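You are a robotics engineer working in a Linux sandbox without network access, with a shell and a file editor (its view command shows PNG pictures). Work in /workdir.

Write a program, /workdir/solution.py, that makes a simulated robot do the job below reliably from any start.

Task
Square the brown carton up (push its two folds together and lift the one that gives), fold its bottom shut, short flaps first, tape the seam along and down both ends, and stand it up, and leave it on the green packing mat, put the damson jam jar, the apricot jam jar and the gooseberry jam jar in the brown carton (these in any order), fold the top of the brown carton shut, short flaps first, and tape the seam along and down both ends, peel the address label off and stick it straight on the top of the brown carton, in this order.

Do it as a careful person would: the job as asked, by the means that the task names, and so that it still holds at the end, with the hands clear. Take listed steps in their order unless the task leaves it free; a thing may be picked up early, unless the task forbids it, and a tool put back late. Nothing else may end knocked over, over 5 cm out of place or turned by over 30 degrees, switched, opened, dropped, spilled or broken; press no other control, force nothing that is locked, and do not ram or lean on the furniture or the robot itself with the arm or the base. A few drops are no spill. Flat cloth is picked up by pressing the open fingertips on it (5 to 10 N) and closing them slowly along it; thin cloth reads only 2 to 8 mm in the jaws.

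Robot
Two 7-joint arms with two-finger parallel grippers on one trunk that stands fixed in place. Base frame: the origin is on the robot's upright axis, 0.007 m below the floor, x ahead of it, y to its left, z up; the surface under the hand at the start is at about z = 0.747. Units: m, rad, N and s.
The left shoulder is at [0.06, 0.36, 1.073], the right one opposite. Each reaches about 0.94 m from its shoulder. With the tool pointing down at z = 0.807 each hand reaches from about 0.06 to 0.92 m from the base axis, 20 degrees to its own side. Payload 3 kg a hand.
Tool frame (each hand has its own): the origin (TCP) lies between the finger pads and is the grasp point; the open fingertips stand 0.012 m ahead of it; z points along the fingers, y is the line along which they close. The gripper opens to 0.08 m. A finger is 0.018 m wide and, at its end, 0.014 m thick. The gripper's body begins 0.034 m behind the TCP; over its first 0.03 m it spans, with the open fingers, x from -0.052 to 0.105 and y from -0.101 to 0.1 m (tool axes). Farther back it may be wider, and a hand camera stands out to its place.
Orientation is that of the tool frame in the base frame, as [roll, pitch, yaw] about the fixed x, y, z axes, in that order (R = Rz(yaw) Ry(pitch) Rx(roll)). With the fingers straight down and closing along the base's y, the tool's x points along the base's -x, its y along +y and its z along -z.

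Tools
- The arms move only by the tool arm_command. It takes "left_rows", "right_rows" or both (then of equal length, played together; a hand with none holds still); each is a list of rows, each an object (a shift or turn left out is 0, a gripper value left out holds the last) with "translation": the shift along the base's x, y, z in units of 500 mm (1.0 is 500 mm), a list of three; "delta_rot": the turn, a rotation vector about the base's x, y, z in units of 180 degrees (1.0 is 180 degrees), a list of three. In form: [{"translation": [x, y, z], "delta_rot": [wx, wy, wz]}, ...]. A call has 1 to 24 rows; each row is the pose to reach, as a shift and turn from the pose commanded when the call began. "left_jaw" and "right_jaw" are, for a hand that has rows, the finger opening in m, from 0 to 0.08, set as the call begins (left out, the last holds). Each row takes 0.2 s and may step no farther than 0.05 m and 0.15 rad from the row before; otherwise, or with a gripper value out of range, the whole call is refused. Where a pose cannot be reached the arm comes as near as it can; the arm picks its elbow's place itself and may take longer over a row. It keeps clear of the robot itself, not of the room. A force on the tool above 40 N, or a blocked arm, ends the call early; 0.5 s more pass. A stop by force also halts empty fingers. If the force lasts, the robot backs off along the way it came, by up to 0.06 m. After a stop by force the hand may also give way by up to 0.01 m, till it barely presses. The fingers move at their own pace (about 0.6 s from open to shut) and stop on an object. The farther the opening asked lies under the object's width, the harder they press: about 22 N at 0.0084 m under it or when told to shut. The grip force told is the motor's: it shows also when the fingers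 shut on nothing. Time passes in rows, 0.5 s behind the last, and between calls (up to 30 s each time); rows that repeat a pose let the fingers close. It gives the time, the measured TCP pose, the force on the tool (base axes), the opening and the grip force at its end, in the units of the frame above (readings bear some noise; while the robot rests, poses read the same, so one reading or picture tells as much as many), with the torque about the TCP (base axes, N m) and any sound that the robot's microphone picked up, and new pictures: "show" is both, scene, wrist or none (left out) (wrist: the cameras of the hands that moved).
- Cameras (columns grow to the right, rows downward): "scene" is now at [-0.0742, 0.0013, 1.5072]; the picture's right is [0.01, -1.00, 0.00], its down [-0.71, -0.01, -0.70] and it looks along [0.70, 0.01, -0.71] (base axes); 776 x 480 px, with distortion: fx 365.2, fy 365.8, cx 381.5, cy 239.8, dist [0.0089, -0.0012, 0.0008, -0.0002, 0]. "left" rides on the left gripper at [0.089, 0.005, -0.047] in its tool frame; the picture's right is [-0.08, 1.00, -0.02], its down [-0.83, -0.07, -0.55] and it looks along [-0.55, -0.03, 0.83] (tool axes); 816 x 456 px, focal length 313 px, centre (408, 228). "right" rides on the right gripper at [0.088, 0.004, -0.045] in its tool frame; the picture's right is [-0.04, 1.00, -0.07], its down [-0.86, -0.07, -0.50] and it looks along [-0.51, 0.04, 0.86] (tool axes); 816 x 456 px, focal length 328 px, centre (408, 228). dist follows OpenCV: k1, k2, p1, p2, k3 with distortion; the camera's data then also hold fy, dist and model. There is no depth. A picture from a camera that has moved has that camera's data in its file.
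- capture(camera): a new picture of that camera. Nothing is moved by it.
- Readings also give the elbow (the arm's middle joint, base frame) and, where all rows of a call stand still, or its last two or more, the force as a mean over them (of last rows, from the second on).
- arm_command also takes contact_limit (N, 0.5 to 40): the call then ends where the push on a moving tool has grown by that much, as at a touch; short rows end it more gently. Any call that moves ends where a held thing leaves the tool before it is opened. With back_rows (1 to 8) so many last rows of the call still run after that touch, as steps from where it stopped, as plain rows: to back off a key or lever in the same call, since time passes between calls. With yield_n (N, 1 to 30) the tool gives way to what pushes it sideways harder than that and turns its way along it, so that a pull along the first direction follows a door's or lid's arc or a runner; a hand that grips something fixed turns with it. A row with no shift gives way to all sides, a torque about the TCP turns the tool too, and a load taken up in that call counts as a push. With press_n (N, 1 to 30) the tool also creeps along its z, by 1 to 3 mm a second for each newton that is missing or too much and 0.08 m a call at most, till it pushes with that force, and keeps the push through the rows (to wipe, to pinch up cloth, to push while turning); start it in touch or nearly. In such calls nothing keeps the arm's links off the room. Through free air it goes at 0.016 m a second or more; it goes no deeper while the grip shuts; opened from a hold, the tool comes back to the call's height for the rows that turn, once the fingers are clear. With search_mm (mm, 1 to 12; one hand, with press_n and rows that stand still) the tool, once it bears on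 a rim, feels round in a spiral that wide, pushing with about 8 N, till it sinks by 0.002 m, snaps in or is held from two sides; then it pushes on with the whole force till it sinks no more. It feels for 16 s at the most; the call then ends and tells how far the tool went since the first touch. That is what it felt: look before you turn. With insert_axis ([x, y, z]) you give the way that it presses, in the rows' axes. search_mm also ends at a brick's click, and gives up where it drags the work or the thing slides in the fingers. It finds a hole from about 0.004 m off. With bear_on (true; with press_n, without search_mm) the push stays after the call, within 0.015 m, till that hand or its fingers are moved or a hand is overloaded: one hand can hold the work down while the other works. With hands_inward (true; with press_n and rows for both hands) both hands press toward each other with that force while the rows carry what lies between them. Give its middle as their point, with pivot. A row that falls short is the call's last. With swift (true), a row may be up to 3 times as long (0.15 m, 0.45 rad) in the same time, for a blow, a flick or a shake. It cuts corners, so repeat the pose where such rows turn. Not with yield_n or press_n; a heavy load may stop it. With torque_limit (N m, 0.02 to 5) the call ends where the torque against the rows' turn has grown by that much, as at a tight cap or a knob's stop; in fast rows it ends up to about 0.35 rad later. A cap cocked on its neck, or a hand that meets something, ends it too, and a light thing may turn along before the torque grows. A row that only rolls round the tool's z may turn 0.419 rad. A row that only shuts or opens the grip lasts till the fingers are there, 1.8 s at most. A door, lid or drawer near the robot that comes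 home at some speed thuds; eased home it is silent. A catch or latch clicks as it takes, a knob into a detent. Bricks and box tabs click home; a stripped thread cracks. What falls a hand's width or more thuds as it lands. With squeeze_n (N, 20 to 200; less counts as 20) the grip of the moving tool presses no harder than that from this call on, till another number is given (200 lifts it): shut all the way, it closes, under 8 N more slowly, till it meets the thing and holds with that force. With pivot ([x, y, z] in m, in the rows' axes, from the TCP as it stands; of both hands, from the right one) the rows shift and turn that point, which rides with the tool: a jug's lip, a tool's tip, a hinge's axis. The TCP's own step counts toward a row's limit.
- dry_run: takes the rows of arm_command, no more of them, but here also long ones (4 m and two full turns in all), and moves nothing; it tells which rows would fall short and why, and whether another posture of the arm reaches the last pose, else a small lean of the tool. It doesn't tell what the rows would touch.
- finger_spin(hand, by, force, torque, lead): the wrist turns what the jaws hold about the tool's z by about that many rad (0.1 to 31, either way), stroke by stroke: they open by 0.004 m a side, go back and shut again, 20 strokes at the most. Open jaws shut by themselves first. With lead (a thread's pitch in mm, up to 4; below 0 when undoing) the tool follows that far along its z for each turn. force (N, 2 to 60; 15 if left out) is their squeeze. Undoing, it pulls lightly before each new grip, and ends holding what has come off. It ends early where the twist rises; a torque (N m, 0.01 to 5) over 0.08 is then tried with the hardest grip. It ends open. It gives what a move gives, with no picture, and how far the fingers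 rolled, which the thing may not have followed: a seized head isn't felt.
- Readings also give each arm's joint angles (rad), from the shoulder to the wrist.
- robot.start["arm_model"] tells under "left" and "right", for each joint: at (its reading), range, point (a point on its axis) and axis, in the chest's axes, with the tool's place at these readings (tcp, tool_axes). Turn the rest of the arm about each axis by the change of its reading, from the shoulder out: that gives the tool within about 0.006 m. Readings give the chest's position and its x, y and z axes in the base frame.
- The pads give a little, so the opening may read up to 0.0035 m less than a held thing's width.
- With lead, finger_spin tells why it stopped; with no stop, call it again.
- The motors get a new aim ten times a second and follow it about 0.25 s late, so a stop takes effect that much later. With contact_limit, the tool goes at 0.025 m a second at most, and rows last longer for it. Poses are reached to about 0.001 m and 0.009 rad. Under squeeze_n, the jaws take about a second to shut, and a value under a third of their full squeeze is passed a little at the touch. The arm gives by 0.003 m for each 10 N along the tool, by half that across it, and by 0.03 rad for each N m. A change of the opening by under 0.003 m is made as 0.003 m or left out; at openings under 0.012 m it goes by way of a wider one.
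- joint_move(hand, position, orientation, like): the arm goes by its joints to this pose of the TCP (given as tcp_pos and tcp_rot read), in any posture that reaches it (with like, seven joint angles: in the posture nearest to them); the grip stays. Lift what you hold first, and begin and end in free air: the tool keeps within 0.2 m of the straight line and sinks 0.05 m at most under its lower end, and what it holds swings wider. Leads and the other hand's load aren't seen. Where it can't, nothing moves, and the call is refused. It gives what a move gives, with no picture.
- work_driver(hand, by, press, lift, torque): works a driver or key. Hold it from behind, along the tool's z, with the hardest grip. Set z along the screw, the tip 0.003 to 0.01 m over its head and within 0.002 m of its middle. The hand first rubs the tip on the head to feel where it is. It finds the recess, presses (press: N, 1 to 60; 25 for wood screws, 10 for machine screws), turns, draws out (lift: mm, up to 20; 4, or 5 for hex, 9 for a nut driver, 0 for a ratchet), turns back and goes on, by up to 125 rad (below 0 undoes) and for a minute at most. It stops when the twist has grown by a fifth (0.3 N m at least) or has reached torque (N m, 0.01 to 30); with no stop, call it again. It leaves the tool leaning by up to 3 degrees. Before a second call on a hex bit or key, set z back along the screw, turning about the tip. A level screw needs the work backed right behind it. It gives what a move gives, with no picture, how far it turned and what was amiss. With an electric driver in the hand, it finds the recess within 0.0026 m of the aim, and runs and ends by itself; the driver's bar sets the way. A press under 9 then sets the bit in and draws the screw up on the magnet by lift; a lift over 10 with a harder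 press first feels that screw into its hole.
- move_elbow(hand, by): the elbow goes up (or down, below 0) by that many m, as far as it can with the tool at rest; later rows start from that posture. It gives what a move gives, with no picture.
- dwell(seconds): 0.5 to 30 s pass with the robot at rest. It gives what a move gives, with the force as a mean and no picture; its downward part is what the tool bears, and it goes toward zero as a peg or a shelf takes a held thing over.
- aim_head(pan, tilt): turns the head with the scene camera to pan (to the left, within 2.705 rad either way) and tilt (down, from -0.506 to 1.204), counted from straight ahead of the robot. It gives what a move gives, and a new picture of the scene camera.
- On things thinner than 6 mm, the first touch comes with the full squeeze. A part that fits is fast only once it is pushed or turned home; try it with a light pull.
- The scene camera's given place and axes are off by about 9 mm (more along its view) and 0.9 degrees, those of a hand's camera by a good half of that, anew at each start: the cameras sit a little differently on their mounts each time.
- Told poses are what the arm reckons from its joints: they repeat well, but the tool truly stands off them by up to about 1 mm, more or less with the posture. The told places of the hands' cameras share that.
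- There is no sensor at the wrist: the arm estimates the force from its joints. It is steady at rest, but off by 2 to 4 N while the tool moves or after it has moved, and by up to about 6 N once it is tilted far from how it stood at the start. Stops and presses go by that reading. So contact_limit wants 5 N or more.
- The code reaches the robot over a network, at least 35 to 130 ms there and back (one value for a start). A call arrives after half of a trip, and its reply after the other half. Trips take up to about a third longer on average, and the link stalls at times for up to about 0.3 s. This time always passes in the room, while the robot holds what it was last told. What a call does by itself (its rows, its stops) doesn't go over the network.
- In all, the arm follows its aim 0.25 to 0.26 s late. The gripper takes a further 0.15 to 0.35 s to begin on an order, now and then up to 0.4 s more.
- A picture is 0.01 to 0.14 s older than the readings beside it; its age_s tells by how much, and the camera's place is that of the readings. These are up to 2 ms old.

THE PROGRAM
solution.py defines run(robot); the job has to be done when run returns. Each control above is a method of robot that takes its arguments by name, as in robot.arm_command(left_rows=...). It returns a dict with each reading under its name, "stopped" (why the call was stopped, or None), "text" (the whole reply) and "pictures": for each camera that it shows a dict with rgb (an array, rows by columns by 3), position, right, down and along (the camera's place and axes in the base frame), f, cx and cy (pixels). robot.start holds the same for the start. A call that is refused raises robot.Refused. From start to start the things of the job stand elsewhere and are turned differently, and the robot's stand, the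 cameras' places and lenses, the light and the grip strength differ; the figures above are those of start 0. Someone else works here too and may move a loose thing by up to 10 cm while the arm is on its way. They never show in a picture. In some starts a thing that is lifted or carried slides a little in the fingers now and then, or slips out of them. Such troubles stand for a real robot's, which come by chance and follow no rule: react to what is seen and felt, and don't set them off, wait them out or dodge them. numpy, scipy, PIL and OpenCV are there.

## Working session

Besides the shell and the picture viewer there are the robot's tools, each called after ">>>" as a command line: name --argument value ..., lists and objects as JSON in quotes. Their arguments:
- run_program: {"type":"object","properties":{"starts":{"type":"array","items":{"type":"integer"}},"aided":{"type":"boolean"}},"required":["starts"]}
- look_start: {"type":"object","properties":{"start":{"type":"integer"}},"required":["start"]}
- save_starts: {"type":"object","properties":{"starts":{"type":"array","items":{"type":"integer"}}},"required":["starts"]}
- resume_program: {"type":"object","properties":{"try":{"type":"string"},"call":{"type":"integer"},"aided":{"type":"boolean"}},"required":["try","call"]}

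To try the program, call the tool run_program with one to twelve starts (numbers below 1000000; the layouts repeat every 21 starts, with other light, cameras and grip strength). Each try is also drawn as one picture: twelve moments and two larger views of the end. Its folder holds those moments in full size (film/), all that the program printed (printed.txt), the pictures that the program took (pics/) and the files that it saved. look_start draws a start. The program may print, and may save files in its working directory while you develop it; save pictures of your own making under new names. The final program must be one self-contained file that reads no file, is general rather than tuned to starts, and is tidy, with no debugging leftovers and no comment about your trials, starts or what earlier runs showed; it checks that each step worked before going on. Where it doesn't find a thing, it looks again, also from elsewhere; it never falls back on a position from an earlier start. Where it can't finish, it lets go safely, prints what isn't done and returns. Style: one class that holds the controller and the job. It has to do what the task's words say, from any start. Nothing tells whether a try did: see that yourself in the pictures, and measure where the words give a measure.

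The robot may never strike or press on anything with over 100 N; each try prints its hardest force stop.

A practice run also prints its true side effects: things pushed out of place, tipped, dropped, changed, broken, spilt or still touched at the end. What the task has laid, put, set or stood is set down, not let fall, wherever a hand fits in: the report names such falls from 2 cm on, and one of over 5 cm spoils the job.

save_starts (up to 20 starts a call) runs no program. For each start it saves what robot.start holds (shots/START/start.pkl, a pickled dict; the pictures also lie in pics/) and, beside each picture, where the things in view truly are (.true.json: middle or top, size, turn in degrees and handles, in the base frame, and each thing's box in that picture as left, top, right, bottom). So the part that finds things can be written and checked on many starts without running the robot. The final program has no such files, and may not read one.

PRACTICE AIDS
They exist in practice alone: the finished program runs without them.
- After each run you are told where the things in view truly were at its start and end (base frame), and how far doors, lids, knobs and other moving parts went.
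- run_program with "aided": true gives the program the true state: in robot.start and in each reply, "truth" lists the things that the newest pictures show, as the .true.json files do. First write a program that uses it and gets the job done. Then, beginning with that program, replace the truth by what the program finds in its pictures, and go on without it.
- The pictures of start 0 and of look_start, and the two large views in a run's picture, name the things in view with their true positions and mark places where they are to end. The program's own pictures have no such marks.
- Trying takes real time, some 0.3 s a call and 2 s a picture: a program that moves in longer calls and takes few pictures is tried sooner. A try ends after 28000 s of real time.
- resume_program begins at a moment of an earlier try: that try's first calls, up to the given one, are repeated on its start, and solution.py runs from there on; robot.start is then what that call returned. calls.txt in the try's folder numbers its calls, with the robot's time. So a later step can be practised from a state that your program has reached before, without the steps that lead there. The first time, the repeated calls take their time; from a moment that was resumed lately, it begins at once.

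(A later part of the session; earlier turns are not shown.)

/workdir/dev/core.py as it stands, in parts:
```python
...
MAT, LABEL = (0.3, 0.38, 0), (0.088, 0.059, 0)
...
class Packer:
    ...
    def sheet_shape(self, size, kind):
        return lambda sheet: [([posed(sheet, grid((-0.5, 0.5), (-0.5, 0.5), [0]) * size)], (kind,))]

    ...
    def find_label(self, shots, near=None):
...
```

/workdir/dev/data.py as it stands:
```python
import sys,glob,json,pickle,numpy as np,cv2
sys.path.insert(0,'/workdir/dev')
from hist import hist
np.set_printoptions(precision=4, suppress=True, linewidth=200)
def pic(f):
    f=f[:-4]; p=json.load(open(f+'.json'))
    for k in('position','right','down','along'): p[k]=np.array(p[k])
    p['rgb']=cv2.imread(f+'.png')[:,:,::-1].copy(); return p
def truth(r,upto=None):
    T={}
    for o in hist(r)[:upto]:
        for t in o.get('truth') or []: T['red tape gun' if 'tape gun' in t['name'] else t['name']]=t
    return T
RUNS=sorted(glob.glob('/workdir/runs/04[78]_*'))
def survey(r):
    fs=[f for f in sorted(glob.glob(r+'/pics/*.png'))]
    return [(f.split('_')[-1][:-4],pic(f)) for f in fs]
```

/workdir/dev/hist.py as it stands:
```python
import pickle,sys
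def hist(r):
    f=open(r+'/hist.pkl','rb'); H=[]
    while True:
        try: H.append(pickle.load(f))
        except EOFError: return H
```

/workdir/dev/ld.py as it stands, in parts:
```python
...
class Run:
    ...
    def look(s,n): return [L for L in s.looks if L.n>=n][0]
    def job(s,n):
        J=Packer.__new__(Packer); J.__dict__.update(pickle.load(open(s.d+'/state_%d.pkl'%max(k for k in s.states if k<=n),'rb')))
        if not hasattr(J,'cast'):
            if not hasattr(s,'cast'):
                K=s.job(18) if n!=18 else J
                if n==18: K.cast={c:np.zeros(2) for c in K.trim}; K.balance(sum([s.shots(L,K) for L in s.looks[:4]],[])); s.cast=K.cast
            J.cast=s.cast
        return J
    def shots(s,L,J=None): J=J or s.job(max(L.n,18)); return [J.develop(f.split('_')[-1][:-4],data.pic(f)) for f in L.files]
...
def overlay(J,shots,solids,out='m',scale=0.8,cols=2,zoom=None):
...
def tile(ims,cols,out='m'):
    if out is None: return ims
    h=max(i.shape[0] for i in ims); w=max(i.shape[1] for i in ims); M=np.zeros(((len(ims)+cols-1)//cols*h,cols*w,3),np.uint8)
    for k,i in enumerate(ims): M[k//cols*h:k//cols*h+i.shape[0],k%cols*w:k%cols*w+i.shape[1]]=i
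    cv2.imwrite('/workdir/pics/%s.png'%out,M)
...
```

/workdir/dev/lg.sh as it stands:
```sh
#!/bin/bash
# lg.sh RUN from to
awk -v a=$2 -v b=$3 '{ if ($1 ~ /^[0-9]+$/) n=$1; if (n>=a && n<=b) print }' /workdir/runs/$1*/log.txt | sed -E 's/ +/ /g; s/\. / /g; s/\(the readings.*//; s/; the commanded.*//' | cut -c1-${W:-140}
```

```bash
cd /workdir/dev; cat ld.py; cat t_dab.py; cat build.py
```

```text
"""from ld import *: R=Run('049_start8'); R.looks = [(n, who, files, truth)], R.job(n) = Packer with the state before call n, R.shots(look), R.true(look,box)"""
import sys,os,glob,pickle,time,numpy as np,cv2
sys.path.insert(0,'/workdir/dev')
import data
from hist import hist
exec(''.join(open(f).read() for f in sorted(glob.glob('/workdir/src/*.py'))))
_w=open('/workdir/dev/wrap.py').read(); exec(_w[_w.index('def _pivots'):_w.index('class Tap')])
np.set_printoptions(precision=3,suppress=True,linewidth=200)
class Run:
    def __init__(s,r):
        s.d=r if r.startswith('/') else '/workdir/runs/'+r; s.name=os.path.basename(s.d); s.H=hist(s.d); s.looks=[]
        fs=iter(sorted([f for f in glob.glob(s.d+'/pics/*.png') if '/000_' not in f],key=lambda f:int(os.path.basename(f).split('_')[0]))[-sum(o['call']=='capture' for o in s.H):]); new=True; last=None
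        for o in s.H:
            if o['call']!='capture': new=True; last=o; continue
            if new: s.looks.append(SimpleNamespace(who=o['who'].split(':')[0].split('<')[-1],files=[],T={},reply=last)); new=False
            L=s.looks[-1]; L.n=o['n']; L.files.append(next(fs)); L.T.update({t['name']:t for t in o.get('truth') or []})
        s.states=sorted(int(f.split('_')[-1][:-4]) for f in glob.glob(s.d+'/state_*.pkl'))
    def look(s,n): return [L for L in s.looks if L.n>=n][0]
    def job(s,n):
        J=Packer.__new__(Packer); J.__dict__.update(pickle.load(open(s.d+'/state_%d.pkl'%max(k for k in s.states if k<=n),'rb')))
        if not hasattr(J,'cast'):
            if not hasattr(s,'cast'):
                K=s.job(18) if n!=18 else J
                if n==18: K.cast={c:np.zeros(2) for c in K.trim}; K.balance(sum([s.shots(L,K) for L in s.looks[:4]],[])); s.cast=K.cast
            J.cast=s.cast
        return J
    def shots(s,L,J=None): J=J or s.job(max(L.n,18)); return [J.develop(f.split('_')[-1][:-4],data.pic(f)) for f in L.files]
    def true(s,L,J):
        T=L.T; th=np.pi/2; A=[];B=[]
        for n,f in(('left',lambda a:a),('right',lambda a:a),('back',lambda a:180-a)):
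            if 'brown carton %s wall'%n in T: th=f(T['brown carton %s wall'%n]['now'])*DEG
        for k,(p,ax) in _pivots(th).items():
            t=T.get('brown carton '+k+' flap')
            if t:
                for e in(-0.05,0.05): A.append(p+e*ax); B.append(vec(*t['pivot'])+e*vec(*t['axis']))
        if len(A)<6: return None
        A=np.array(A);B=np.array(B); R=Rotation.align_vectors(B-B.mean(0),A-A.mean(0))[0].as_matrix(); o=B.mean(0)-R@A.mean(0)
        st=max(STANCES,key=lambda k:(R@STANCES[k][0].T)[2,2]+0.01*(k==J.box['stance']))
        c=o+R@(vec(0,-0.0736,0) if st=='lying' else vec(-0.07*np.cos(th),0.07*np.sin(th)-0.07,0))
        fl=[[T.get('brown carton %s %s flap'%(w,e),{}).get('now',np.nan) for w in('front','left','back','right')] for e in('bottom','top')]
        return dict(stance=st,place=c,yaw=Rotation.from_matrix(R@STANCES[st][0].T).as_euler('xyz')[2],angle=th,flaps=np.array(fl)*DEG)
def overlay(J,shots,solids,out='m',scale=0.8,cols=2,zoom=None):
    ims=[]
    for sh in shots:
        im=cv2.resize(np.uint8(sh.rgb[...,::-1].clip(0,255)),None,fx=2,fy=2,interpolation=cv2.INTER_CUBIC)
        for S in solids:
            cv2.polylines(im,[cv2.convexHull(np.int32((J.project(sh,S)+.25)*2))],True,(255,0,255),1)
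        if zoom is not None:
            c=J.project(sh,zoom[0])*2; im=cv2.getRectSubPix(im,(2*zoom[1],2*zoom[2]),tuple(map(float,c)))
        ims.append(cv2.resize(im,None,fx=scale/2,fy=scale/2,interpolation=cv2.INTER_AREA))
    return tile(ims,cols,out)
def tile(ims,cols,out='m'):
    if out is None: return ims
    h=max(i.shape[0] for i in ims); w=max(i.shape[1] for i in ims); M=np.zeros(((len(ims)+cols-1)//cols*h,cols*w,3),np.uint8)
    for k,i in enumerate(ims): M[k//cols*h:k//cols*h+i.shape[0],k%cols*w:k%cols*w+i.shape[1]]=i
    cv2.imwrite('/workdir/pics/%s.png'%out,M)
Packer.parked=set()
from ld import *
for p in sys.argv[1:]:
  for d in sorted(glob.glob('/workdir/runs/'+p)):
    H=hist(d); out=''; k=0
    for a,o in zip(H,H[1:]):
        if o['call']=='capture': continue
        h=o['text'].partition('heard:')[2].partition('\n')[0]
        if o['who'].startswith('grip<grasp') and 0.018<o['right_grip_width']<0.026: out+='\n  %d G%.0f '%(o['n'],o['right_gripper_force'])
        if 'press_on' in o['who']:
            dx=o['right_tcp_pos'][0]-a['right_tcp_pos'][0]; far=o['right_tcp_pos'][0]>0.65
            out+=('|' if (dx>0.0055 if far else dx<-0.0055) else 'R%.0f'%o['right_wrist_force'][0] if 'rip' in h else '.')+('S' if 'snap' in h else '')
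            if o['right_grip_width']>0.0233: out+='w'
        elif 'lay_tape' in o['who']: out+='r'*h.count('rip')+'S'*h.count('snap')+('(%.0f)'%o['right_wrist_force'][2] if h.count('rip')>1 else '')+('W' if o['right_grip_width']>0.0233 else '')
    print(os.path.basename(d),out)
#!/usr/bin/env python3
"""build.py [final] | [first=N last=N state=run/call extra=file]"""
import sys,base64,glob,py_compile,os
os.chdir('/workdir')
a=dict(x.split('=') if '=' in x else (x,1) for x in sys.argv[1:])
core=''.join(open(f).read() for f in sorted(glob.glob('src/*.py')))
open('dev/core.py','w').write(core)
if 'final' not in a:
    st='';n0=0
    if 'state' in a:
        r,n=a['state'].split('/'); n0=int(n); st=base64.b64encode(open(glob.glob('runs/%s*/state_%s.pkl'%(r,n))[0],'rb').read()).decode()
    core+='\nFIRST,LAST,N0,STATE=%s,%s,%d,%r\n'%(a.get('first',0),a.get('last',None),int(a.get('n0',n0)),st)+open('dev/wrap.py').read()
    if 'extra' in a: core+=open(a['extra']).read()
open('solution.py','w').write(core); py_compile.compile('solution.py',doraise=True); os.system('date'); print(core.count('\n'),'lines')
```

```bash
cd /workdir/dev; for r in ../runs/064_* ../runs/059_*; do echo $r; grep -E "felt|push_square<act:88[01]|push_square<act:8[0-9][0-9] L.*F\[ ?-?[0-9]+ +1[0-9]" $r/log.txt | sed -E 's/ +/ /g; s/np.float64//g' | head -3 | cut -c1-150; grep -B2 "STEP 1" $r/log.txt | head -2 | sed -E 's/ +/ /g' | cut -c1-70; done
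```

```text
../runs/064_start68
 felt {'right': (0.7367), 'left': (0.7366)} true [0.723, 0.076, 0.736]
103 t147 push_square<act:880 L[0.603 0.206 0.751] F[ 0 13 2] w0.0500 R[ 0.608 -0.153 0.757] F[ 4 -12 2] w0.0500 
104 t152 push_square<act:881 L[0.603 0.187 0.754] F[1 0 2] w0.0500 R[ 0.608 -0.127 0.852] F[0 0 0] w0.0500 
83 == inspect lying [0.604 0.096 0.736] yaw 0.8 ang 2.0 [ 0. -0. 1. 1.
 TRUE err [ 0.6 -0.6 -0.1] rpy [-0.1 -0. 0.7] ang 2.0 [nan 0. nan -0. 
../runs/064_start71
 felt {'right': (0.7305), 'left': (0.7305)} true [0.702, -0.071, 0.73]
126 t163 push_square<act:880 L[0.668 0.092 0.743] F[ 0 12 0] w0.0499 R[ 0.653 -0.267 0.751] F[ 0 -10 3] w0.0501 
127 t169 push_square<act:881 L[0.666 0.075 0.746] F[0 4 0] w0.0499 R[ 0.654 -0.243 0.846] F[ 3 -6 3] w0.0499 
103 == inspect lying [ 0.663 -0.018 0.73 ] yaw -2.3 ang 2.1 [1. 0. 1. 
 TRUE err [ 0.1 -0.3 0.3] rpy [ 0.1 -0. -2.2] ang 2.0 [nan 0. nan -0. 
../runs/064_start74
 felt {'right': (0.7373999999999999), 'left': (0.7373999999999999)} true [0.732, -0.029, 0.737]
123 t160 push_square<act:880 L[0.649 0.075 0.75 ] F[-1 14 2] w0.0498 R[ 0.659 -0.284 0.757] F[ 0 -14 1] w0.0501 
124 t165 push_square<act:881 L[0.648 0.058 0.752] F[ 1 8 -2] w0.0501 R[ 0.66 -0.26 0.853] F[-2 -6 1] w0.0498 
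102 == inspect lying [ 0.651 -0.035 0.737] yaw 1.8 ang 2.2 [ 0. -0. 1.
 TRUE err [-0.2 -0.1 -0.3] rpy [-0.1 0.1 1.8] ang 2.0 [nan 0. 0. -0. n
../runs/064_start75
 felt {'right': (0.7326), 'left': (0.7328)} true [0.744, -0.14, 0.732]
107 t146 push_square<act:880 L[ 0.631 -0.038 0.746] F[-1 12 3] w0.0499 R[ 0.623 -0.397 0.753] F[ 0 -13 1] w0.0499 
108 t152 push_square<act:881 L[ 0.629 -0.055 0.748] F[-1 6 -1] w0.0499 R[ 0.623 -0.373 0.848] F[ 0 -6 2] w0.0499 
85 == inspect lying [ 0.627 -0.148 0.734] yaw -1.0 ang 1.7 [0. 0. 0. 1
 TRUE err [ 0.2 -0.3 1.6] rpy [ 0.1 0.2 -1.2] ang 2.0 [nan 0. 0. -0. n
../runs/064_start76
 felt {'right': (0.7413), 'left': (0.741)} true [0.759, -0.04, 0.741]
106 t140 push_square<act:880 L[0.669 0.043 0.754] F[-1 13 0] w0.0500 R[ 0.671 -0.316 0.762] F[ 1 -15 0] w0.0496 
107 t146 push_square<act:881 L[0.667 0.027 0.756] F[-1 6 -1] w0.0500 R[ 0.67 -0.292 0.857] F[ 1 -6 2] w0.0495 
85 == inspect lying [ 0.668 -0.067 0.742] yaw 0.6 ang 2.0 [ 0. -0. 0. 
 TRUE err [ 0.4 -0.2 0.6] rpy [0.1 0.2 0.6] ang 2.0 [nan 0. 0. -0. nan
../runs/064_start77
 felt {'right': (0.7479), 'left': (0.7474)} true [0.742, 0.028, 0.747]
151 t199 push_square<act:880 L[0.672 0.107 0.76 ] F[ 0 14 1] w0.0501 R[ 0.652 -0.251 0.768] F[ -1 -15 0] w0.0499 
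152 t204 push_square<act:881 L[0.67 0.09 0.763] F[ 0 6 -2] w0.0501 R[ 0.653 -0.228 0.864] F[-1 -8 2] w0.0499 
130 == inspect lying [ 0.665 -0.003 0.748] yaw -3.1 ang 1.9 [1. 1. 2. 
 TRUE err [ 0.1 -0.5 0.7] rpy [ 0.1 0.2 -3. ] ang 2.0 [nan 0. 0. -0. n
../runs/064_start78
 felt {'right': (0.7397), 'left': (0.7391)} true [0.759, -0.055, 0.739]
105 t132 push_square<act:880 L[0.645 0.068 0.752] F[ 0 14 2] w0.0500 R[ 0.643 -0.291 0.76 ] F[ -2 -14 1] w0.0500 
106 t137 push_square<act:881 L[0.644 0.051 0.753] F[ 1 6 -1] w0.0500 R[ 0.642 -0.267 0.856] F[ 0 -7 4] w0.0500 
84 == inspect lying [ 0.644 -0.043 0.739] yaw -0.3 ang 1.7 [ 0. -0. 0.
 TRUE err [ 0.5 -0.1 0. ] rpy [ 0.1 -0. -0.4] ang 2.0 [nan 0. 0. -0. n
../runs/064_start79
 felt {'right': (0.7352), 'left': (0.7352)} true [0.724, -0.019, 0.735]
108 t136 push_square<act:880 L[0.628 0.063 0.748] F[-2 15 3] w0.0500 R[ 0.621 -0.296 0.756] F[ -1 -12 0] w0.0500 
109 t142 push_square<act:881 L[0.626 0.046 0.75 ] F[-1 8 -2] w0.0500 R[ 0.621 -0.272 0.851] F[ 2 -2 1] w0.0500 
85 == inspect lying [ 0.624 -0.047 0.736] yaw -0.8 ang 2.0 [ 0. -0. 0.
 TRUE err [-0.1 -0.3 1. ] rpy [ 0.1 0.2 -0.7] ang 2.0 [nan 0. 0. -0. n
../runs/064_start80
 felt {'right': (0.73), 'left': (0.7299)} true [0.72, -0.107, 0.73]
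106 t140 push_square<act:880 L[ 0.611 -0.016 0.743] F[-1 16 3] w0.0500 R[ 0.617 -0.376 0.751] F[ -2 -15 -1] w0.0500 
107 t145 push_square<act:881 L[ 0.61 -0.033 0.745] F[-1 7 -2] w0.0500 R[ 0.617 -0.352 0.846] F[-1 -5 0] w0.0500 
84 == inspect lying [ 0.612 -0.126 0.73 ] yaw 1.3 ang 1.8 [-0. 0. 0. 0
 TRUE err [-0.6 -0.4 0.2] rpy [0.1 0.2 1.2] ang 2.0 [nan 0. 0. -0. nan
../runs/064_start81
 felt {'right': (0.7355), 'left': (0.736)} true [0.74, -0.016, 0.735]
103 t147 push_square<act:880 L[0.614 0.059 0.749] F[ 1 14 4] w0.0500 R[ 0.624 -0.3 0.756] F[ 0 -12 -1] w0.0500 
104 t152 push_square<act:881 L[0.612 0.042 0.751] F[ 0 4 -3] w0.0499 R[ 0.624 -0.277 0.852] F[-1 -4 1] w0.0502 
83 == inspect lying [ 0.616 -0.052 0.735] yaw 2.0 ang 1.7 [ 1. -0. 0. 
 TRUE err [ 0.9 0.5 -0.5] rpy [-0.1 0. 2.1] ang 2.0 [nan 0. 0. -0. nan
../runs/064_start82
 felt {'right': (0.7454999999999999), 'left': (0.746)} true [0.745, 0.098, 0.745]
127 t173 push_square<act:880 L[0.652 0.113 0.759] F[ 0 12 0] w0.0500 R[ 0.65 -0.247 0.765] F[ -1 -14 2] w0.0500 
128 t178 push_square<act:881 L[0.652 0.096 0.761] F[-1 4 -2] w0.0502 R[ 0.651 -0.223 0.862] F[ 0 -5 3] w0.0500 
107 == inspect lying [0.651 0.002 0.744] yaw -0.2 ang 2.0 [0. 0. 1. 1.
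 TRUE err [ 1.2 0.5 -1.7] rpy [ 0.1 -0. -0.2] ang 2.0 [nan 0. 0. -0. n
../runs/064_start83
 felt {'right': (0.7463), 'left': (0.7459)} true [0.731, 0.042, 0.746]
111 t150 push_square<act:880 L[0.639 0.173 0.759] F[ 0 16 4] w0.0500 R[ 0.63 -0.185 0.766] F[ 0 -16 1] w0.0500 
112 t156 push_square<act:881 L[0.638 0.156 0.761] F[ 0 6 -1] w0.0500 R[ 0.63 -0.162 0.862] F[ 0 -7 2] w0.0500 
90 == inspect lying [0.636 0.063 0.746] yaw -1.5 ang 2.0 [ 0. 0. 0. 1.
 TRUE err [ 0.5 0.2 -0.6] rpy [ 0.1 0. -1.7] ang 2.0 [nan 0. nan -0. n
../runs/059_start64
 felt {'right': (0.7498), 'left': (0.7493)} true [0.766, -0.019, 0.749]
106 t140 push_square<act:859 L[0.655 0.145 0.762] F[-2 14 2] w0.0499 R[ 0.664 -0.215 0.771] F[ 0 -12 0] w0.0499 
85 == inspect lying [0.656 0.034 0.749] yaw 1.6 ang 2.0 [ 0. -0. 0. 1.
 TRUE err [-0. -0.3 -0.4] rpy [0. 0. 1.5] ang 2.0 [ 0. 0. 0. -0. 0. 0.
../runs/059_start65
 felt {'right': (0.745), 'left': (0.7448)} true [0.755, -0.143, 0.745]
111 t144 push_square<act:859 L[ 0.679 -0.001 0.758] F[ 0 14 2] w0.0499 R[ 0.678 -0.36 0.765] F[ -3 -12 1] w0.0499 
86 == inspect lying [ 0.678 -0.111 0.747] yaw 0.1 ang 1.9 [ 0. -0. 1. 
 TRUE err [ 0.1 -0. 2. ] rpy [ 0.1 -0.1 0. ] ang 2.0 [ 0. 0. 0. -0. na
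../runs/059_start66
 felt {'right': (0.75), 'left': (0.7498)} true [0.711, -0.038, 0.75]
109 t147 push_square<act:859 L[0.635 0.055 0.763] F[ 0 14 4] w0.0498 R[ 0.643 -0.304 0.77 ] F[ -1 -15 0] w0.0500 
85 == inspect lying [ 0.636 -0.055 0.751] yaw 1.4 ang 2.0 [ 0. -0. 0. 
 TRUE err [-0.6 -0. 1. ] rpy [ 0.1 -0.1 1.4] ang 2.0 [ 0. 0. 0. -0. na
../runs/059_start67
 felt {'right': (0.7443), 'left': (0.7436)} true [0.737, -0.029, 0.743]
106 t143 push_square<act:859 L[0.59 0.131 0.757] F[-3 16 3] w0.0500 R[ 0.645 -0.224 0.765] F[ 2 -14 -1] w0.0497 
84 == inspect lying [0.606 0.022 0.743] yaw 9.1 ang 2.0 [ 0. -0. 0. 1.
 TRUE err [ 0.5 -0.1 0.1] rpy [0.1 0.1 8.8] ang 2.0 [ 0. 0. 0. -0. 0. 
../runs/059_start69
 felt {'right': (0.7414), 'left': (0.7414)} true [0.725, -0.038, 0.741]
110 t142 push_square<act:859 L[0.642 0.013 0.754] F[-1 13 3] w0.0499 R[ 0.647 -0.345 0.762] F[ 0 -12 2] w0.0496 
86 == inspect lying [ 0.643 -0.097 0.741] yaw 1.0 ang 2.0 [ 1. 1. 1. 1
 TRUE err [ 0.4 -1.5 -0. ] rpy [-0. -0.2 1.2] ang 2.0 [ 0. 0. 0. -0. n
../runs/059_start70
 felt {'right': (0.7461), 'left': (0.7464)} true [0.766, 0.024, 0.746]
158 t207 push_square<act:859 L[0.661 0.119 0.76 ] F[ 0 12 3] w0.0499 R[ 0.676 -0.241 0.767] F[ 0 -14 0] w0.0499 
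135 == inspect lying [0.664 0.008 0.745] yaw 2.4 ang 2.1 [ 0. -1. 1. 1
 TRUE err [ 0.1 -0.6 -1.2] rpy [ 0. -0. 2.4] ang 2.0 [ 0. 0. 0. -0. 0.
../runs/059_start72
 felt {'right': (0.739), 'left': (0.7383)} true [0.713, -0.11, 0.738]
108 t140 push_square<act:859 L[0.625 0.052 0.751] F[ 0 14 1] w0.0499 R[ 0.623 -0.307 0.759] F[ -2 -14 1] w0.0499 
85 == inspect lying [ 0.623 -0.058 0.739] yaw -0.2 ang 2.0 [ 0. 0. 1. 
 TRUE err [ 1. -0.5 -0.3] rpy [ 0.1 -0.1 0. ] ang 2.0 [ 0. 0. 0. -0. n
../runs/059_start73
 felt {'right': (0.7413), 'left': (0.7413)} true [0.73, -0.18, 0.741]
108 t141 push_square<act:859 L[ 0.65 -0.018 0.754] F[ 0 10 3] w0.0499 R[ 0.652 -0.378 0.762] F[ 0 -12 -2] w0.0499 
85 == inspect lying [ 0.649 -0.129 0.741] yaw 0.7 ang 2.0 [0. 0. 1. 1.
 TRUE err [ 0.8 -0.5 0. ] rpy [-0. -0.1 0.7] ang 2.0 [ 0. 0. 0. -0. na
```

```bash
cd /workdir/dev; grep -n "STEP 8" ../runs/064_start78/log.txt; awk '/STEP 8/{p=1} p' ../runs/064_start78/log.txt | sed -E 's/ +/ /g' | cut -c1-150 | head -60; grep -E " label " ../runs/064_start78/log.txt | head -3
```

```text
481:513 #### STEP 8 stick the label on
513 #### STEP 8 stick the label on
514 t834 swing<hover:259 L[0.67 0.183 0.952] F[-1 -1 0] w0.0799 
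515 t836 hover<home_in:1296 L[0.68 0.186 0.902] F[-1 -2 0] w0.0400 
516 t837 wait<look:211 L[0.68 0.186 0.902] F[-1 -2 0] w0.0400 R[ 0.687 -0.347 1.08 ] F[-1 -2 2] w0.0799 
519 t838 home_in<home_in:678 L[0.68 0.186 0.962] F[ 0 -2 -3] w0.0400 
520 t844 swing<hover:259 L[0.73 0.399 0.951] F[ 1 -2 0] w0.0400 
521 t845 hover<home_in:1296 L[0.73 0.389 0.902] F[ 1 -2 0] w0.0400 
522 t846 wait<look:211 L[0.73 0.389 0.902] F[ 1 -2 0] w0.0400 R[ 0.687 -0.347 1.08 ] F[ 0 -2 3] w0.0799 
525 t848 home_in<home_in:678 L[0.73 0.388 0.962] F[-1 -2 -1] w0.0400 
526 t853 swing<hover:259 L[0.671 0.181 0.951] F[-2 -1 -2] w0.0400 
527 t854 hover<home_in:1296 L[0.681 0.184 0.902] F[ 0 -2 -1] w0.0400 
528 t855 wait<look:211 L[0.681 0.185 0.902] F[ 0 -2 -2] w0.0400 R[ 0.687 -0.347 1.08 ] F[-1 -1 2] w0.0799 
531 t857 home_in<home_in:678 L[0.681 0.185 0.962] F[-2 0 -1] w0.0400 
532 t862 swing<hover:259 L[0.728 0.395 0.952] F[ 1 -2 -1] w0.0400 
533 t864 hover<home_in:1296 L[0.728 0.384 0.902] F[ 1 -1 0] w0.0400 
534 t864 wait<look:211 L[0.728 0.384 0.902] F[ 1 -2 -1] w0.0400 R[ 0.687 -0.347 1.08 ] F[-1 -1 2] w0.0799 
537 t866 home_in<home_in:678 L[0.728 0.384 0.962] F[ 0 -1 -2] w0.0400 
538 t867 grip<let_go:203 L[0.727 0.384 0.962] F[ 1 -1 -1] w0.0540 
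539 t868 let_go<home_in:279 L[0.727 0.4 1.019] F[ 1 -1 -2] w0.0540 
540 t869 grip<let_go:203 R[ 0.687 -0.347 1.08 ] F[ 0 -1 3] w0.0799 
541 t870 let_go<home_in:279 R[ 0.687 -0.352 1.099] F[-1 -1 1] w0.0799 
542 t875 swing<tour:259 L[0.5 0.42 1.1 ] F[ 1 -1 -1] w0.0540 
543 t878 swing<tour:259 R[ 0.5 -0.42 1.1 ] F[-2 -1 1] w0.0799 
544 t879 wait<look:211 L[0.5 0.42 1.1 ] F[ 1 -1 0] w0.0540 R[ 0.5 -0.42 1.1 ] F[-2 -1 1] w0.0799 
548 t882 tour<seek:655 L[0.56 0.19 1.03] F[ 0 -2 -1] w0.0799 R[ 0.56 -0.189 1.029] F[ 0 -1 2] w0.0799 
549 t883 wait<look:211 L[0.56 0.19 1.03] F[ 0 -2 -1] w0.0799 R[ 0.56 -0.19 1.03] F[0 0 2] w0.0799 
552 t888 tour<seek:655 L[0.679 0.24 1.03 ] F[-1 -2 0] w0.0799 R[ 0.68 -0.241 1.03 ] F[-1 0 2] w0.0799 
553 t889 wait<look:211 L[0.68 0.24 1.03] F[-1 -1 0] w0.0799 R[ 0.68 -0.24 1.03] F[-1 -1 2] w0.0799 
556 t891 tour<seek:655 L[0.64 0.24 1.08] F[ 0 -1 -1] w0.0799 R[ 0.64 -0.24 1.081] F[-1 -1 2] w0.0799 
557 t892 wait<look:211 L[0.64 0.24 1.08] F[-1 -1 -1] w0.0799 R[ 0.64 -0.24 1.08] F[-1 -1 2] w0.0799 
560 t897 swing<hover:259 L[0.67 0.183 0.952] F[ 0 -1 0] w0.0799 
561 t899 hover<home_in:1296 L[0.68 0.186 0.902] F[-1 -1 -1] w0.0400 
562 t900 wait<look:211 L[0.68 0.186 0.902] F[-1 -1 -1] w0.0400 R[ 0.64 -0.24 1.08] F[-2 -1 1] w0.0799 
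565 t901 home_in<home_in:678 L[0.68 0.185 0.962] F[-1 -2 -2] w0.0400 
#### FAILED tion.py", line 720, in attempt
 action(*arguments)
 ~~~~~~^^^^^^^^^^^^
 File "solution.py", line 1469, in act
 try: action(*a)
 ~~~~~~^^^^
 File "solution.py", line 1298, in peel_label
 self.label = self.home_in('left', 'label', self.find_label, self.label, hover)
 ~~~~~~~~~~~~^^^^^^^^^^^^^^^^^^^^^^^^^^^^^^^^^^^^^^^^^^^^^^^^^^^^^
 File "solution.py", line 1465, in home_in
 o=Packer.home_in(s,hand,name,*a)
 File "solution.py", line 686, in home_in
 raise RuntimeError(f'the {name} cannot be pinned down')
RuntimeError: the label cannot be pinned down

566 t902 grip<let_go:203 L[0.68 0.186 0.963] F[-1 -2 -1] w0.0540 
567 t904 let_go:279 L[0.665 0.181 1.019] F[-1 -2 -3] w0.0540 
568 t904 grip<let_go:203 R[ 0.64 -0.24 1.08] F[-1 0 2] w0.0799 
569 t906 let_go:279 R[ 0.64 -0.245 1.099] F[-2 -1 1] w0.0799 
569 #### END t906 cpu 40
    label [0.736 0.205 0.814] 18.2 0.96
513 #### STEP 8 stick the label on
RuntimeError: the label cannot be pinned down
```

```bash
cd /workdir/dev; export OMP_NUM_THREADS=1; cat > _a.py <<'E'
from ld import *
R=Run('064_start78'); J=R.job(513); ims=[]
for n in (518,524):
    L=R.look(n); S=R.shots(L,J)
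    f=J.find_label(S,J.label['place']); print(n,f,[ (k,t.get('top'),t.get('yaw')) for k,t in L.T.items() if 'label' in k])
    ims+=overlay(J,S,[J.sheet_shape(LABEL,'white')(x)[0][0][0] for x in (f,J.label) if x],out=None,scale=0.8)
tile(ims,2)
E
python _a.py
```

```text
518 {'place': array([0.729, 0.329, 0.814]), 'yaw': np.float64(-1.584464717366981), 'score': np.float64(0.49374088478366546), 'match': np.float64(0.4090909090909091)} [('address label', None, -72.0), ('label feeder', None, -72.0)]
524 {'place': array([0.737, 0.204, 0.814]), 'yaw': np.float64(0.30618125846253774), 'score': np.float64(0.4437418531769143), 'match': np.float64(0.8941176470588236)} [('address label', None, -72.0), ('label feeder', None, -72.0)]
```

View /workdir/pics/m.png

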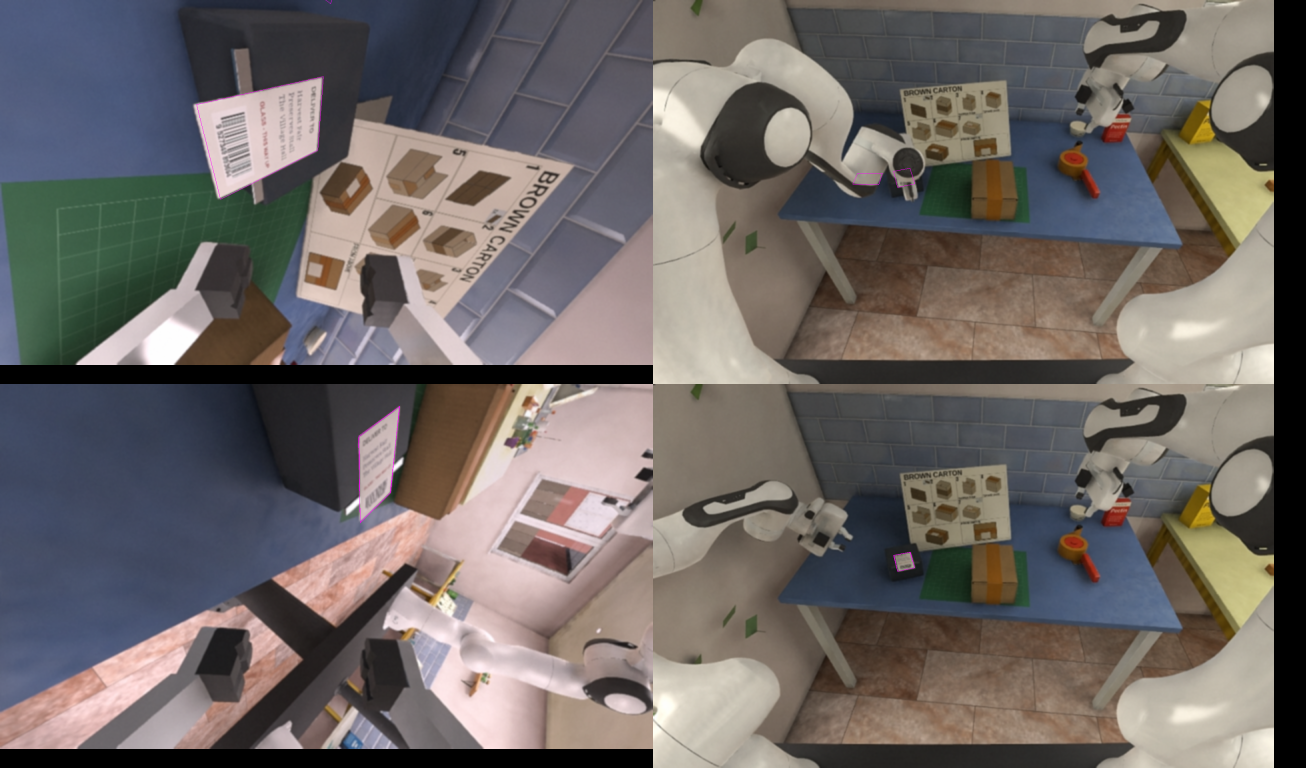

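```bash
cd /workdir/dev; export OMP_NUM_THREADS=1; grep -hE "homed label|^    label" ../runs/06[0-4]*/log.txt ../runs/059*/log.txt | sed -E 's/ +/ /g; s/\[\(.*//' | awk '{print $1, $NF}' | sort | awk '{a[$1]=a[$1]" "$2} END{for(k in a) print k,a[k]}';  grep -hE "homed tape|^    gun" ../runs/064*/log.txt | sed -E 's/ +/ /g; s/\[\(.*//' | awk '{print $1, $NF}' | sort | awk '{a[$1]=a[$1]" "$2} END{for(k in a) print k,a[k]}'; python t_dab.py '064_*'
```

```text
label  0.75 0.78 0.82 0.82 0.82 0.87 0.89 0.89 0.90 0.91 0.91 0.92 0.92 0.93 0.94 0.95 0.96 0.97 0.97 0.97
homed  0.77 0.79 0.81 0.81 0.82 0.83 0.83 0.83 0.84 0.85 0.85 0.86 0.87 0.87 0.88 0.91
gun  0.64 0.65 0.66 0.66 0.68 0.69 0.71 0.73 0.74 0.75 0.76 0.80
homed  0.49 0.50 0.52 0.53 0.53 0.53 0.54 0.54 0.55 0.55 0.55 0.56 0.57 0.57 0.57 0.57 0.58 0.60 0.60 0.60 0.61 0.61 0.61 0.61 0.61 0.61 0.62 0.62 0.64 0.66 0.69
064_start68 
064_start71 
  208 G32 
  228 G32 |..R7|...R7|...R5|rrrr(6)rrrr(8)r.R2|..R-4|.R3|S
  477 G32 |..R6|...R7|...R7|rrrr(7)rrrr(7)r.R-1|..R-5|..R-6|S
064_start74 
  205 G32 |..R7|.......|...R6|rrrr(8)rrr(9)r..R-4|..R-7|..R-5|S
  284 G32 |..R6|...R7....R6|rrrr(7)rrr(8)r.R-3|.R-2|..R-6|S
  529 G32 |..R8|...R8|...R6.rrrr(11)rrrr(10)r.R-2|..R-4|..R-4|S
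064_start75 
  189 G37 |..R6|......|...R7|rrrr(3)rrrr(5)r..R-4|.R1|..R-3|S
  265 G37 |..R4|...R7|...R5.rrrr(3)rrrr(5)r..R-4|..R-5|.R-0|S
  517 G37 |..R5|...R7|...R5|rrrr(4)rrr(4)r..R-4|.R0|.R0|S
064_start76 
  188 G44 |..R5|...R4|...R4|rrrr(6)rrr(4)r..R-4|..R-5|.R-3|S
  468 G44 |..R5|...R4|...R4|rrrr(4)rrrr(6)r.R-2|.R-2|..R-6|S
064_start77 
  233 G28 |..R5|...R3|...R4|rrrr(4)rrrr(4)r.R-4|.R-5|..R-6|S
  489 G28 |..R4|...R4....R4|rrrr(1)rrrrr(3)r.R-4|..R-6|.R-3|S
064_start78 
  187 G39 |..R4|...R2|...R2|rrrr(8)rrrrr(7)r..R-8|..R-8|..R-8|S
  448 G39 |.R0....R3|...R2|rrrr(6)rrrr(6)r.R-5|..R-6|..R-7|S
064_start79 
  190 G41 |..R6|...R6....R4|rrrr(1)rrr(6)r..R-4|..R-4|.R-0|S
  435 G41 |..R5|..R3....R4|rrrr(4)rrrr(4)r..R-5|..R-3|..R-3|S
064_start80 
  188 G26 |...R4|....R4|...R3|rrrr(8)rrrrr(9)r.R-5|.R-6|.R-6|S
  434 G26 |..R2|.......|...R4|rrrrr(6)S..R-5|..R-5|...R-7|S
  513 G26 |..R4|....R5|...R4|rrrr(5)S..R-8|.......w|w.w.w.w.w.w.w.w|wSWW
  597 G26 |..R1|...R3|...R3|rrrr(4)S...R-9|...R-4|...R-8|S
064_start81 
  185 G20 |..R6|.......|....R7|rrrr(5)rS..R-3|..R-4|..R-2|S
  264 G20 |...R7|.......|....R7|rrrr(5)rrr(8)r..R-4|..R-3|..R-3|S
  344 G20 |...R7|....R7|....R7|rrrr(4)rrr(4)r..R-4|...R-4|...R-2|S
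  594 G19 |...R8|.......|....R7|rrrr(5)rrrrr(5)r.R-1|.R0|.R-0|S
  671 G20 |...R7|....R7|....R7|rrrr(4)rrrrr(3)r..R-2|..R-1|..R-2|S
064_start82 
  209 G40 |..R5|...R4|...R5|rrrr(7)rrrr(10)r.R-5|.R-4|.R-5|S
  467 G40 |..R6|.......|....R6|rrrr(7)rrr(10)r..R-5|.R-4|..R-6|S
  545 G40 |..R5....R6|...R4|rrrr(6)rrr(7)r.R-2|.R-3|..R-7|S
064_start83 
  193 G31 |..R1|...R0|...R2|rrrr(5)rrrr(7)r.R-7|.R-5|.R-7|S
  436 G31 |..R3|...R2|...R0|rrrr(2)rrrr(6)r.R-4|..R-6|..R-8|S
```

```bash
cd /workdir/dev; W=170 ./lg.sh 064_start80 420 512 | grep -v "wait<look" | cut -c1-170 | head -90
```

```text
420 t701 swing<stand_by:259 L[0.655 0.139 1.07 ] F[ 1 -1 -1] w0.0796 
421 t702 swing<stand_by:259 R[ 0.655 -0.342 1.07 ] F[-2 -1 1] w0.0799 
422 t703 inspect<inspect:696 L[0.655 0.139 1.07 ] F[ 0 0 -1] w0.0796 R[ 0.656 -0.341 1.07 ] F[-3 -2 0] w0.0799 
426 == inspect upright [ 0.672 -0.101 0.78 ] yaw -3.3 ang 89.4 [89 90 88 90 45 88 46 92.] match 0.89
 TRUE err [-0.9 -0.6 -0 ] rpy [ 0 0 176.5] ang 89.5 [90 90 90 90 46 87 46 87.]
426 #### STEP 7 tape its top
427 t710 swing<hover:259 R[ 0.797 -0.431 0.919] F[-2 -1 0] w0.0799 
428 t711 hover<home_in:1061 R[ 0.805 -0.447 0.86 ] F[-2 -2 2] w0.0799 
 homed tape gun [ 0.876 -0.524 0.73 ] -62.2 0.52 [([0.851, -0.495, 0.759], -62.0)]
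432 t715 take_gun<act:1064 R[ 0.815 -0.466 0.79 ] F[-1 -2 1] w0.0500 
433 t716 take_gun<act:1065 R[ 0.82 -0.474 0.759] F[-4 -3 1] w0.0500 
434 t718 grip<grasp:203 R[ 0.82 -0.474 0.759] F[-4 -2 1] w0.0221 
435 t719 take_gun<act:1067 R[ 0.82 -0.474 0.779] F[-3 -2 -5] w0.0221 
436 t722 take_gun<act:1068 R[ 0.798 -0.434 0.908] F[-2 -2 -5] w0.0221 
437 t726 lay_tape<lay_tape:1135 R[ 0.623 -0.319 1.048] F[-2 -1 -2] w0.0221 
 slip [ 0 0 -0.004]
441 t730 swing<lay_tape:259 L[ 0.599 -0.097 0.955] F[2 1 0] w0.0796 
444 t733 lay_tape<lay_tape:1139 L[ 0.598 -0.097 0.889] F[0 1 0] w0.0694 
445 t736 lay_tape<lay_tape:1140 L[ 0.599 -0.098 0.844] F[-2 4 12] w0.0428 
446 t741 lay_tape<lay_tape:1141 R[ 0.804 -0.109 0.995] F[-2 -1 -3] w0.0221 
447 t742 roll<press_on:1120 R[ 0.815 -0.109 0.967] F[-2 -1 -3] w0.0221 
448 t743 roll<press_on:1120 R[ 0.811 -0.11 0.967] F[-1 -1 -1] w0.0221 
449 t744 roll<press_on:1120 R[ 0.809 -0.109 0.967] F[ 2 -4 -2] w0.0221 
450 t744 roll<press_on:1120 R[ 0.806 -0.11 0.968] F[ 2 -2 -1] w0.0221 ~ heard: rip 
451 t745 roll<press_on:1120 R[ 0.812 -0.11 0.968] F[-1 -3 -2] w0.0221 
452 t747 roll<press_on:1120 R[ 0.815 -0.11 0.985] F[ 0 -4 0] w0.0221 
453 t748 roll<press_on:1120 R[ 0.811 -0.109 0.984] F[-1 -2 -3] w0.0221 
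454 t748 roll<press_on:1120 R[ 0.809 -0.109 0.984] F[ 2 -2 -4] w0.0221 
455 t749 roll<press_on:1120 R[ 0.806 -0.109 0.985] F[ 3 -2 -4] w0.0221 
456 t750 roll<press_on:1120 R[ 0.804 -0.109 0.985] F[ 4 -3 -2] w0.0221 
457 t751 roll<press_on:1120 R[ 0.801 -0.109 0.985] F[ 5 -1 -2] w0.0224 
458 t752 roll<press_on:1120 R[ 0.796 -0.108 0.985] F[ 4 -1 -4] w0.0231 
459 t753 roll<press_on:1120 R[ 0.812 -0.109 0.985] F[-2 -3 -2] w0.0221 
460 t754 roll<press_on:1120 R[ 0.815 -0.109 0.998] F[-1 -2 -1] w0.0221 
461 t755 roll<press_on:1120 R[ 0.811 -0.109 0.999] F[ 0 -2 -3] w0.0221 
462 t756 roll<press_on:1120 R[ 0.809 -0.109 0.998] F[ 2 -2 -2] w0.0221 
463 t756 roll<press_on:1120 R[ 0.806 -0.109 0.998] F[ 4 -2 -4] w0.0221 ~ heard: rip 
464 t757 roll<press_on:1120 R[ 0.813 -0.109 0.998] F[-3 -2 -3] w0.0221 
465 t760 roll<lay_tape:1120 R[ 0.772 -0.107 1.027] F[-3 -2 -3] w0.0221 
466 t760 touch<lay_tape:217 R[ 0.772 -0.107 1.026] F[-4 -3 -3] w0.0221 
467 t761 touch<lay_tape:217 R[ 0.772 -0.106 1.024] F[-2 -2 -2] w0.0221 
468 t762 touch<lay_tape:217 R[ 0.772 -0.107 1.022] F[-2 -3 -2] w0.0221 
469 t763 touch<lay_tape:217 R[ 0.773 -0.107 1.022] F[-2 -2 -2] w0.0221 
470 t764 touch<lay_tape:217 R[ 0.773 -0.106 1.021] F[-1 -2 1] w0.0221 
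471 t764 touch<lay_tape:217 R[ 0.772 -0.107 1.021] F[-1 -2 5] w0.0221 ~ heard: rip 
472 t770 roll<lay_tape:1120 R[ 0.678 -0.102 1.021] F[ 0 -3 6] w0.0221 ~ heard: rip, rip, rip, rip 
473 t771 roll<lay_tape:1120 R[ 0.67 -0.101 1.021] F[ 0 -1 6] w0.0221 
474 t774 lay_tape<lay_tape:1149 L[ 0.715 -0.05 0.874] F[-2 5 1] w0.0799 
475 t777 lay_tape<lay_tape:1151 L[ 0.715 -0.056 0.844] F[-3 4 13] w0.0799 
476 t782 roll<lay_tape:1120 R[ 0.58 -0.096 1.02 ] F[ 1 -2 7] w0.0221 
477 t784 roll<lay_tape:1120 R[ 0.552 -0.094 1.02 ] F[ 0 -3 6] w0.0221 
478 t790 roll<lay_tape:1120 R[ 0.405 -0.086 0.965] F[-2 -3 -2] w0.0221 ~ heard: snap 
479 t791 roll<press_on:1120 R[ 0.415 -0.086 0.94 ] F[-2 -2 -3] w0.0221 
480 t792 roll<press_on:1120 R[ 0.423 -0.086 0.939] F[-1 -5 -1] w0.0221 
481 t793 roll<press_on:1120 R[ 0.424 -0.087 0.939] F[-5 -4 0] w0.0221 ~ heard: rip 
482 t794 roll<press_on:1120 R[ 0.405 -0.085 0.935] F[ 0 -5 0] w0.0221 
483 t796 roll<press_on:1120 R[ 0.415 -0.086 0.926] F[-2 -4 -3] w0.0221 
484 t796 roll<press_on:1120 R[ 0.423 -0.086 0.925] F[-2 -2 0] w0.0221 
485 t797 roll<press_on:1120 R[ 0.424 -0.086 0.925] F[-5 -1 1] w0.0221 ~ heard: rip 
486 t798 roll<press_on:1120 R[ 0.405 -0.086 0.921] F[-1 -2 -3] w0.0221 
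487 t800 roll<press_on:1120 R[ 0.415 -0.086 0.909] F[-2 -4 -1] w0.0221 
488 t801 roll<press_on:1120 R[ 0.423 -0.087 0.909] F[ 0 -2 1] w0.0221 
489 t802 roll<press_on:1120 R[ 0.425 -0.087 0.909] F[-5 -2 0] w0.0221 
490 t802 roll<press_on:1120 R[ 0.427 -0.087 0.909] F[-7 -1 2] w0.0221 ~ heard: rip 
491 t804 roll<press_on:1120 R[ 0.404 -0.086 0.904] F[-1 -1 -2] w0.0221 
492 t809 roll<lay_tape:1120 R[ 0.422 -0.288 1.028] F[-2 -4 -3] w0.0221 ~ heard: snap 
493 t811 lay_tape<lay_tape:1157 L[0.678 0.005 0.976] F[-1 1 -1] w0.0799 
 cover ends False
494 t815 return_gun<act:1096 R[ 0.798 -0.433 0.908] F[-2 -2 -4] w0.0221 
495 t817 return_gun<act:1097 R[ 0.819 -0.474 0.789] F[-1 -3 -6] w0.0221 
496 t819 return_gun<act:1098 R[ 0.819 -0.474 0.759] F[ 0 -1 -3] w0.0221 
497 t820 grip<return_gun:203 R[ 0.82 -0.474 0.759] F[ 0 -1 0] w0.0500 
498 t823 return_gun<act:1100 R[ 0.795 -0.429 0.929] F[-1 -1 -1] w0.0500 
499 t824 swing<stand_by:259 L[0.652 0.139 1.07 ] F[-1 0 -1] w0.0799 
500 t829 swing<stand_by:259 R[ 0.652 -0.341 1.07 ] F[-2 -1 -1] w0.0500 
501 t830 inspect<inspect:696 L[0.652 0.139 1.069] F[ 0 1 -1] w0.0799 R[ 0.652 -0.341 1.07 ] F[-2 -1 -1] w0.0799 
505 == inspect upright [ 0.672 -0.102 0.78 ] yaw -3.3 ang 89.3 [89 90 88 90 90 90 90 90.] match 0.87
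 TRUE err [-1.1 -0.7 0.1] rpy [ -0 0 176.7] ang 89.6 [nan nan nan nan 90 90 90 90.]
506 t836 swing<hover:259 R[ 0.798 -0.431 0.919] F[-4 0 0] w0.0799 
507 t838 hover<home_in:1061 R[ 0.806 -0.448 0.86 ] F[-2 -1 1] w0.0799 
 homed tape gun [ 0.878 -0.526 0.73 ] -62.2 0.49 [([0.852, -0.496, 0.759], -62.0)]
511 t841 take_gun<act:1064 R[ 0.817 -0.468 0.789] F[-3 -2 1] w0.0500 
512 t842 take_gun<act:1065 R[ 0.821 -0.475 0.759] F[-2 -2 1] w0.0500 
```

```bash
cd /workdir/dev; export OMP_NUM_THREADS=1; cat > _a.py <<'E'
from ld import *
R=Run('064_start80'); ims=[]
for n in (505,R.looks[-1].n):
    J=R.job(n); L=R.look(n); S=R.shots(L,J)
    ims+=overlay(J,S,[],out=None,scale=1.2,zoom=(J.box['place']+0.03*Z,170,130))
    print([(k,{a:b for a,b in t.items() if a not in('name','box')}) for k,t in L.T.items() if 'tape' in k.lower() and 'gun' not in k])
tile(ims,3)
E
python _a.py; cat ../runs/064_start80/printed.txt
```

```text
[]
[]
The carton is packed, taped and labelled.
```

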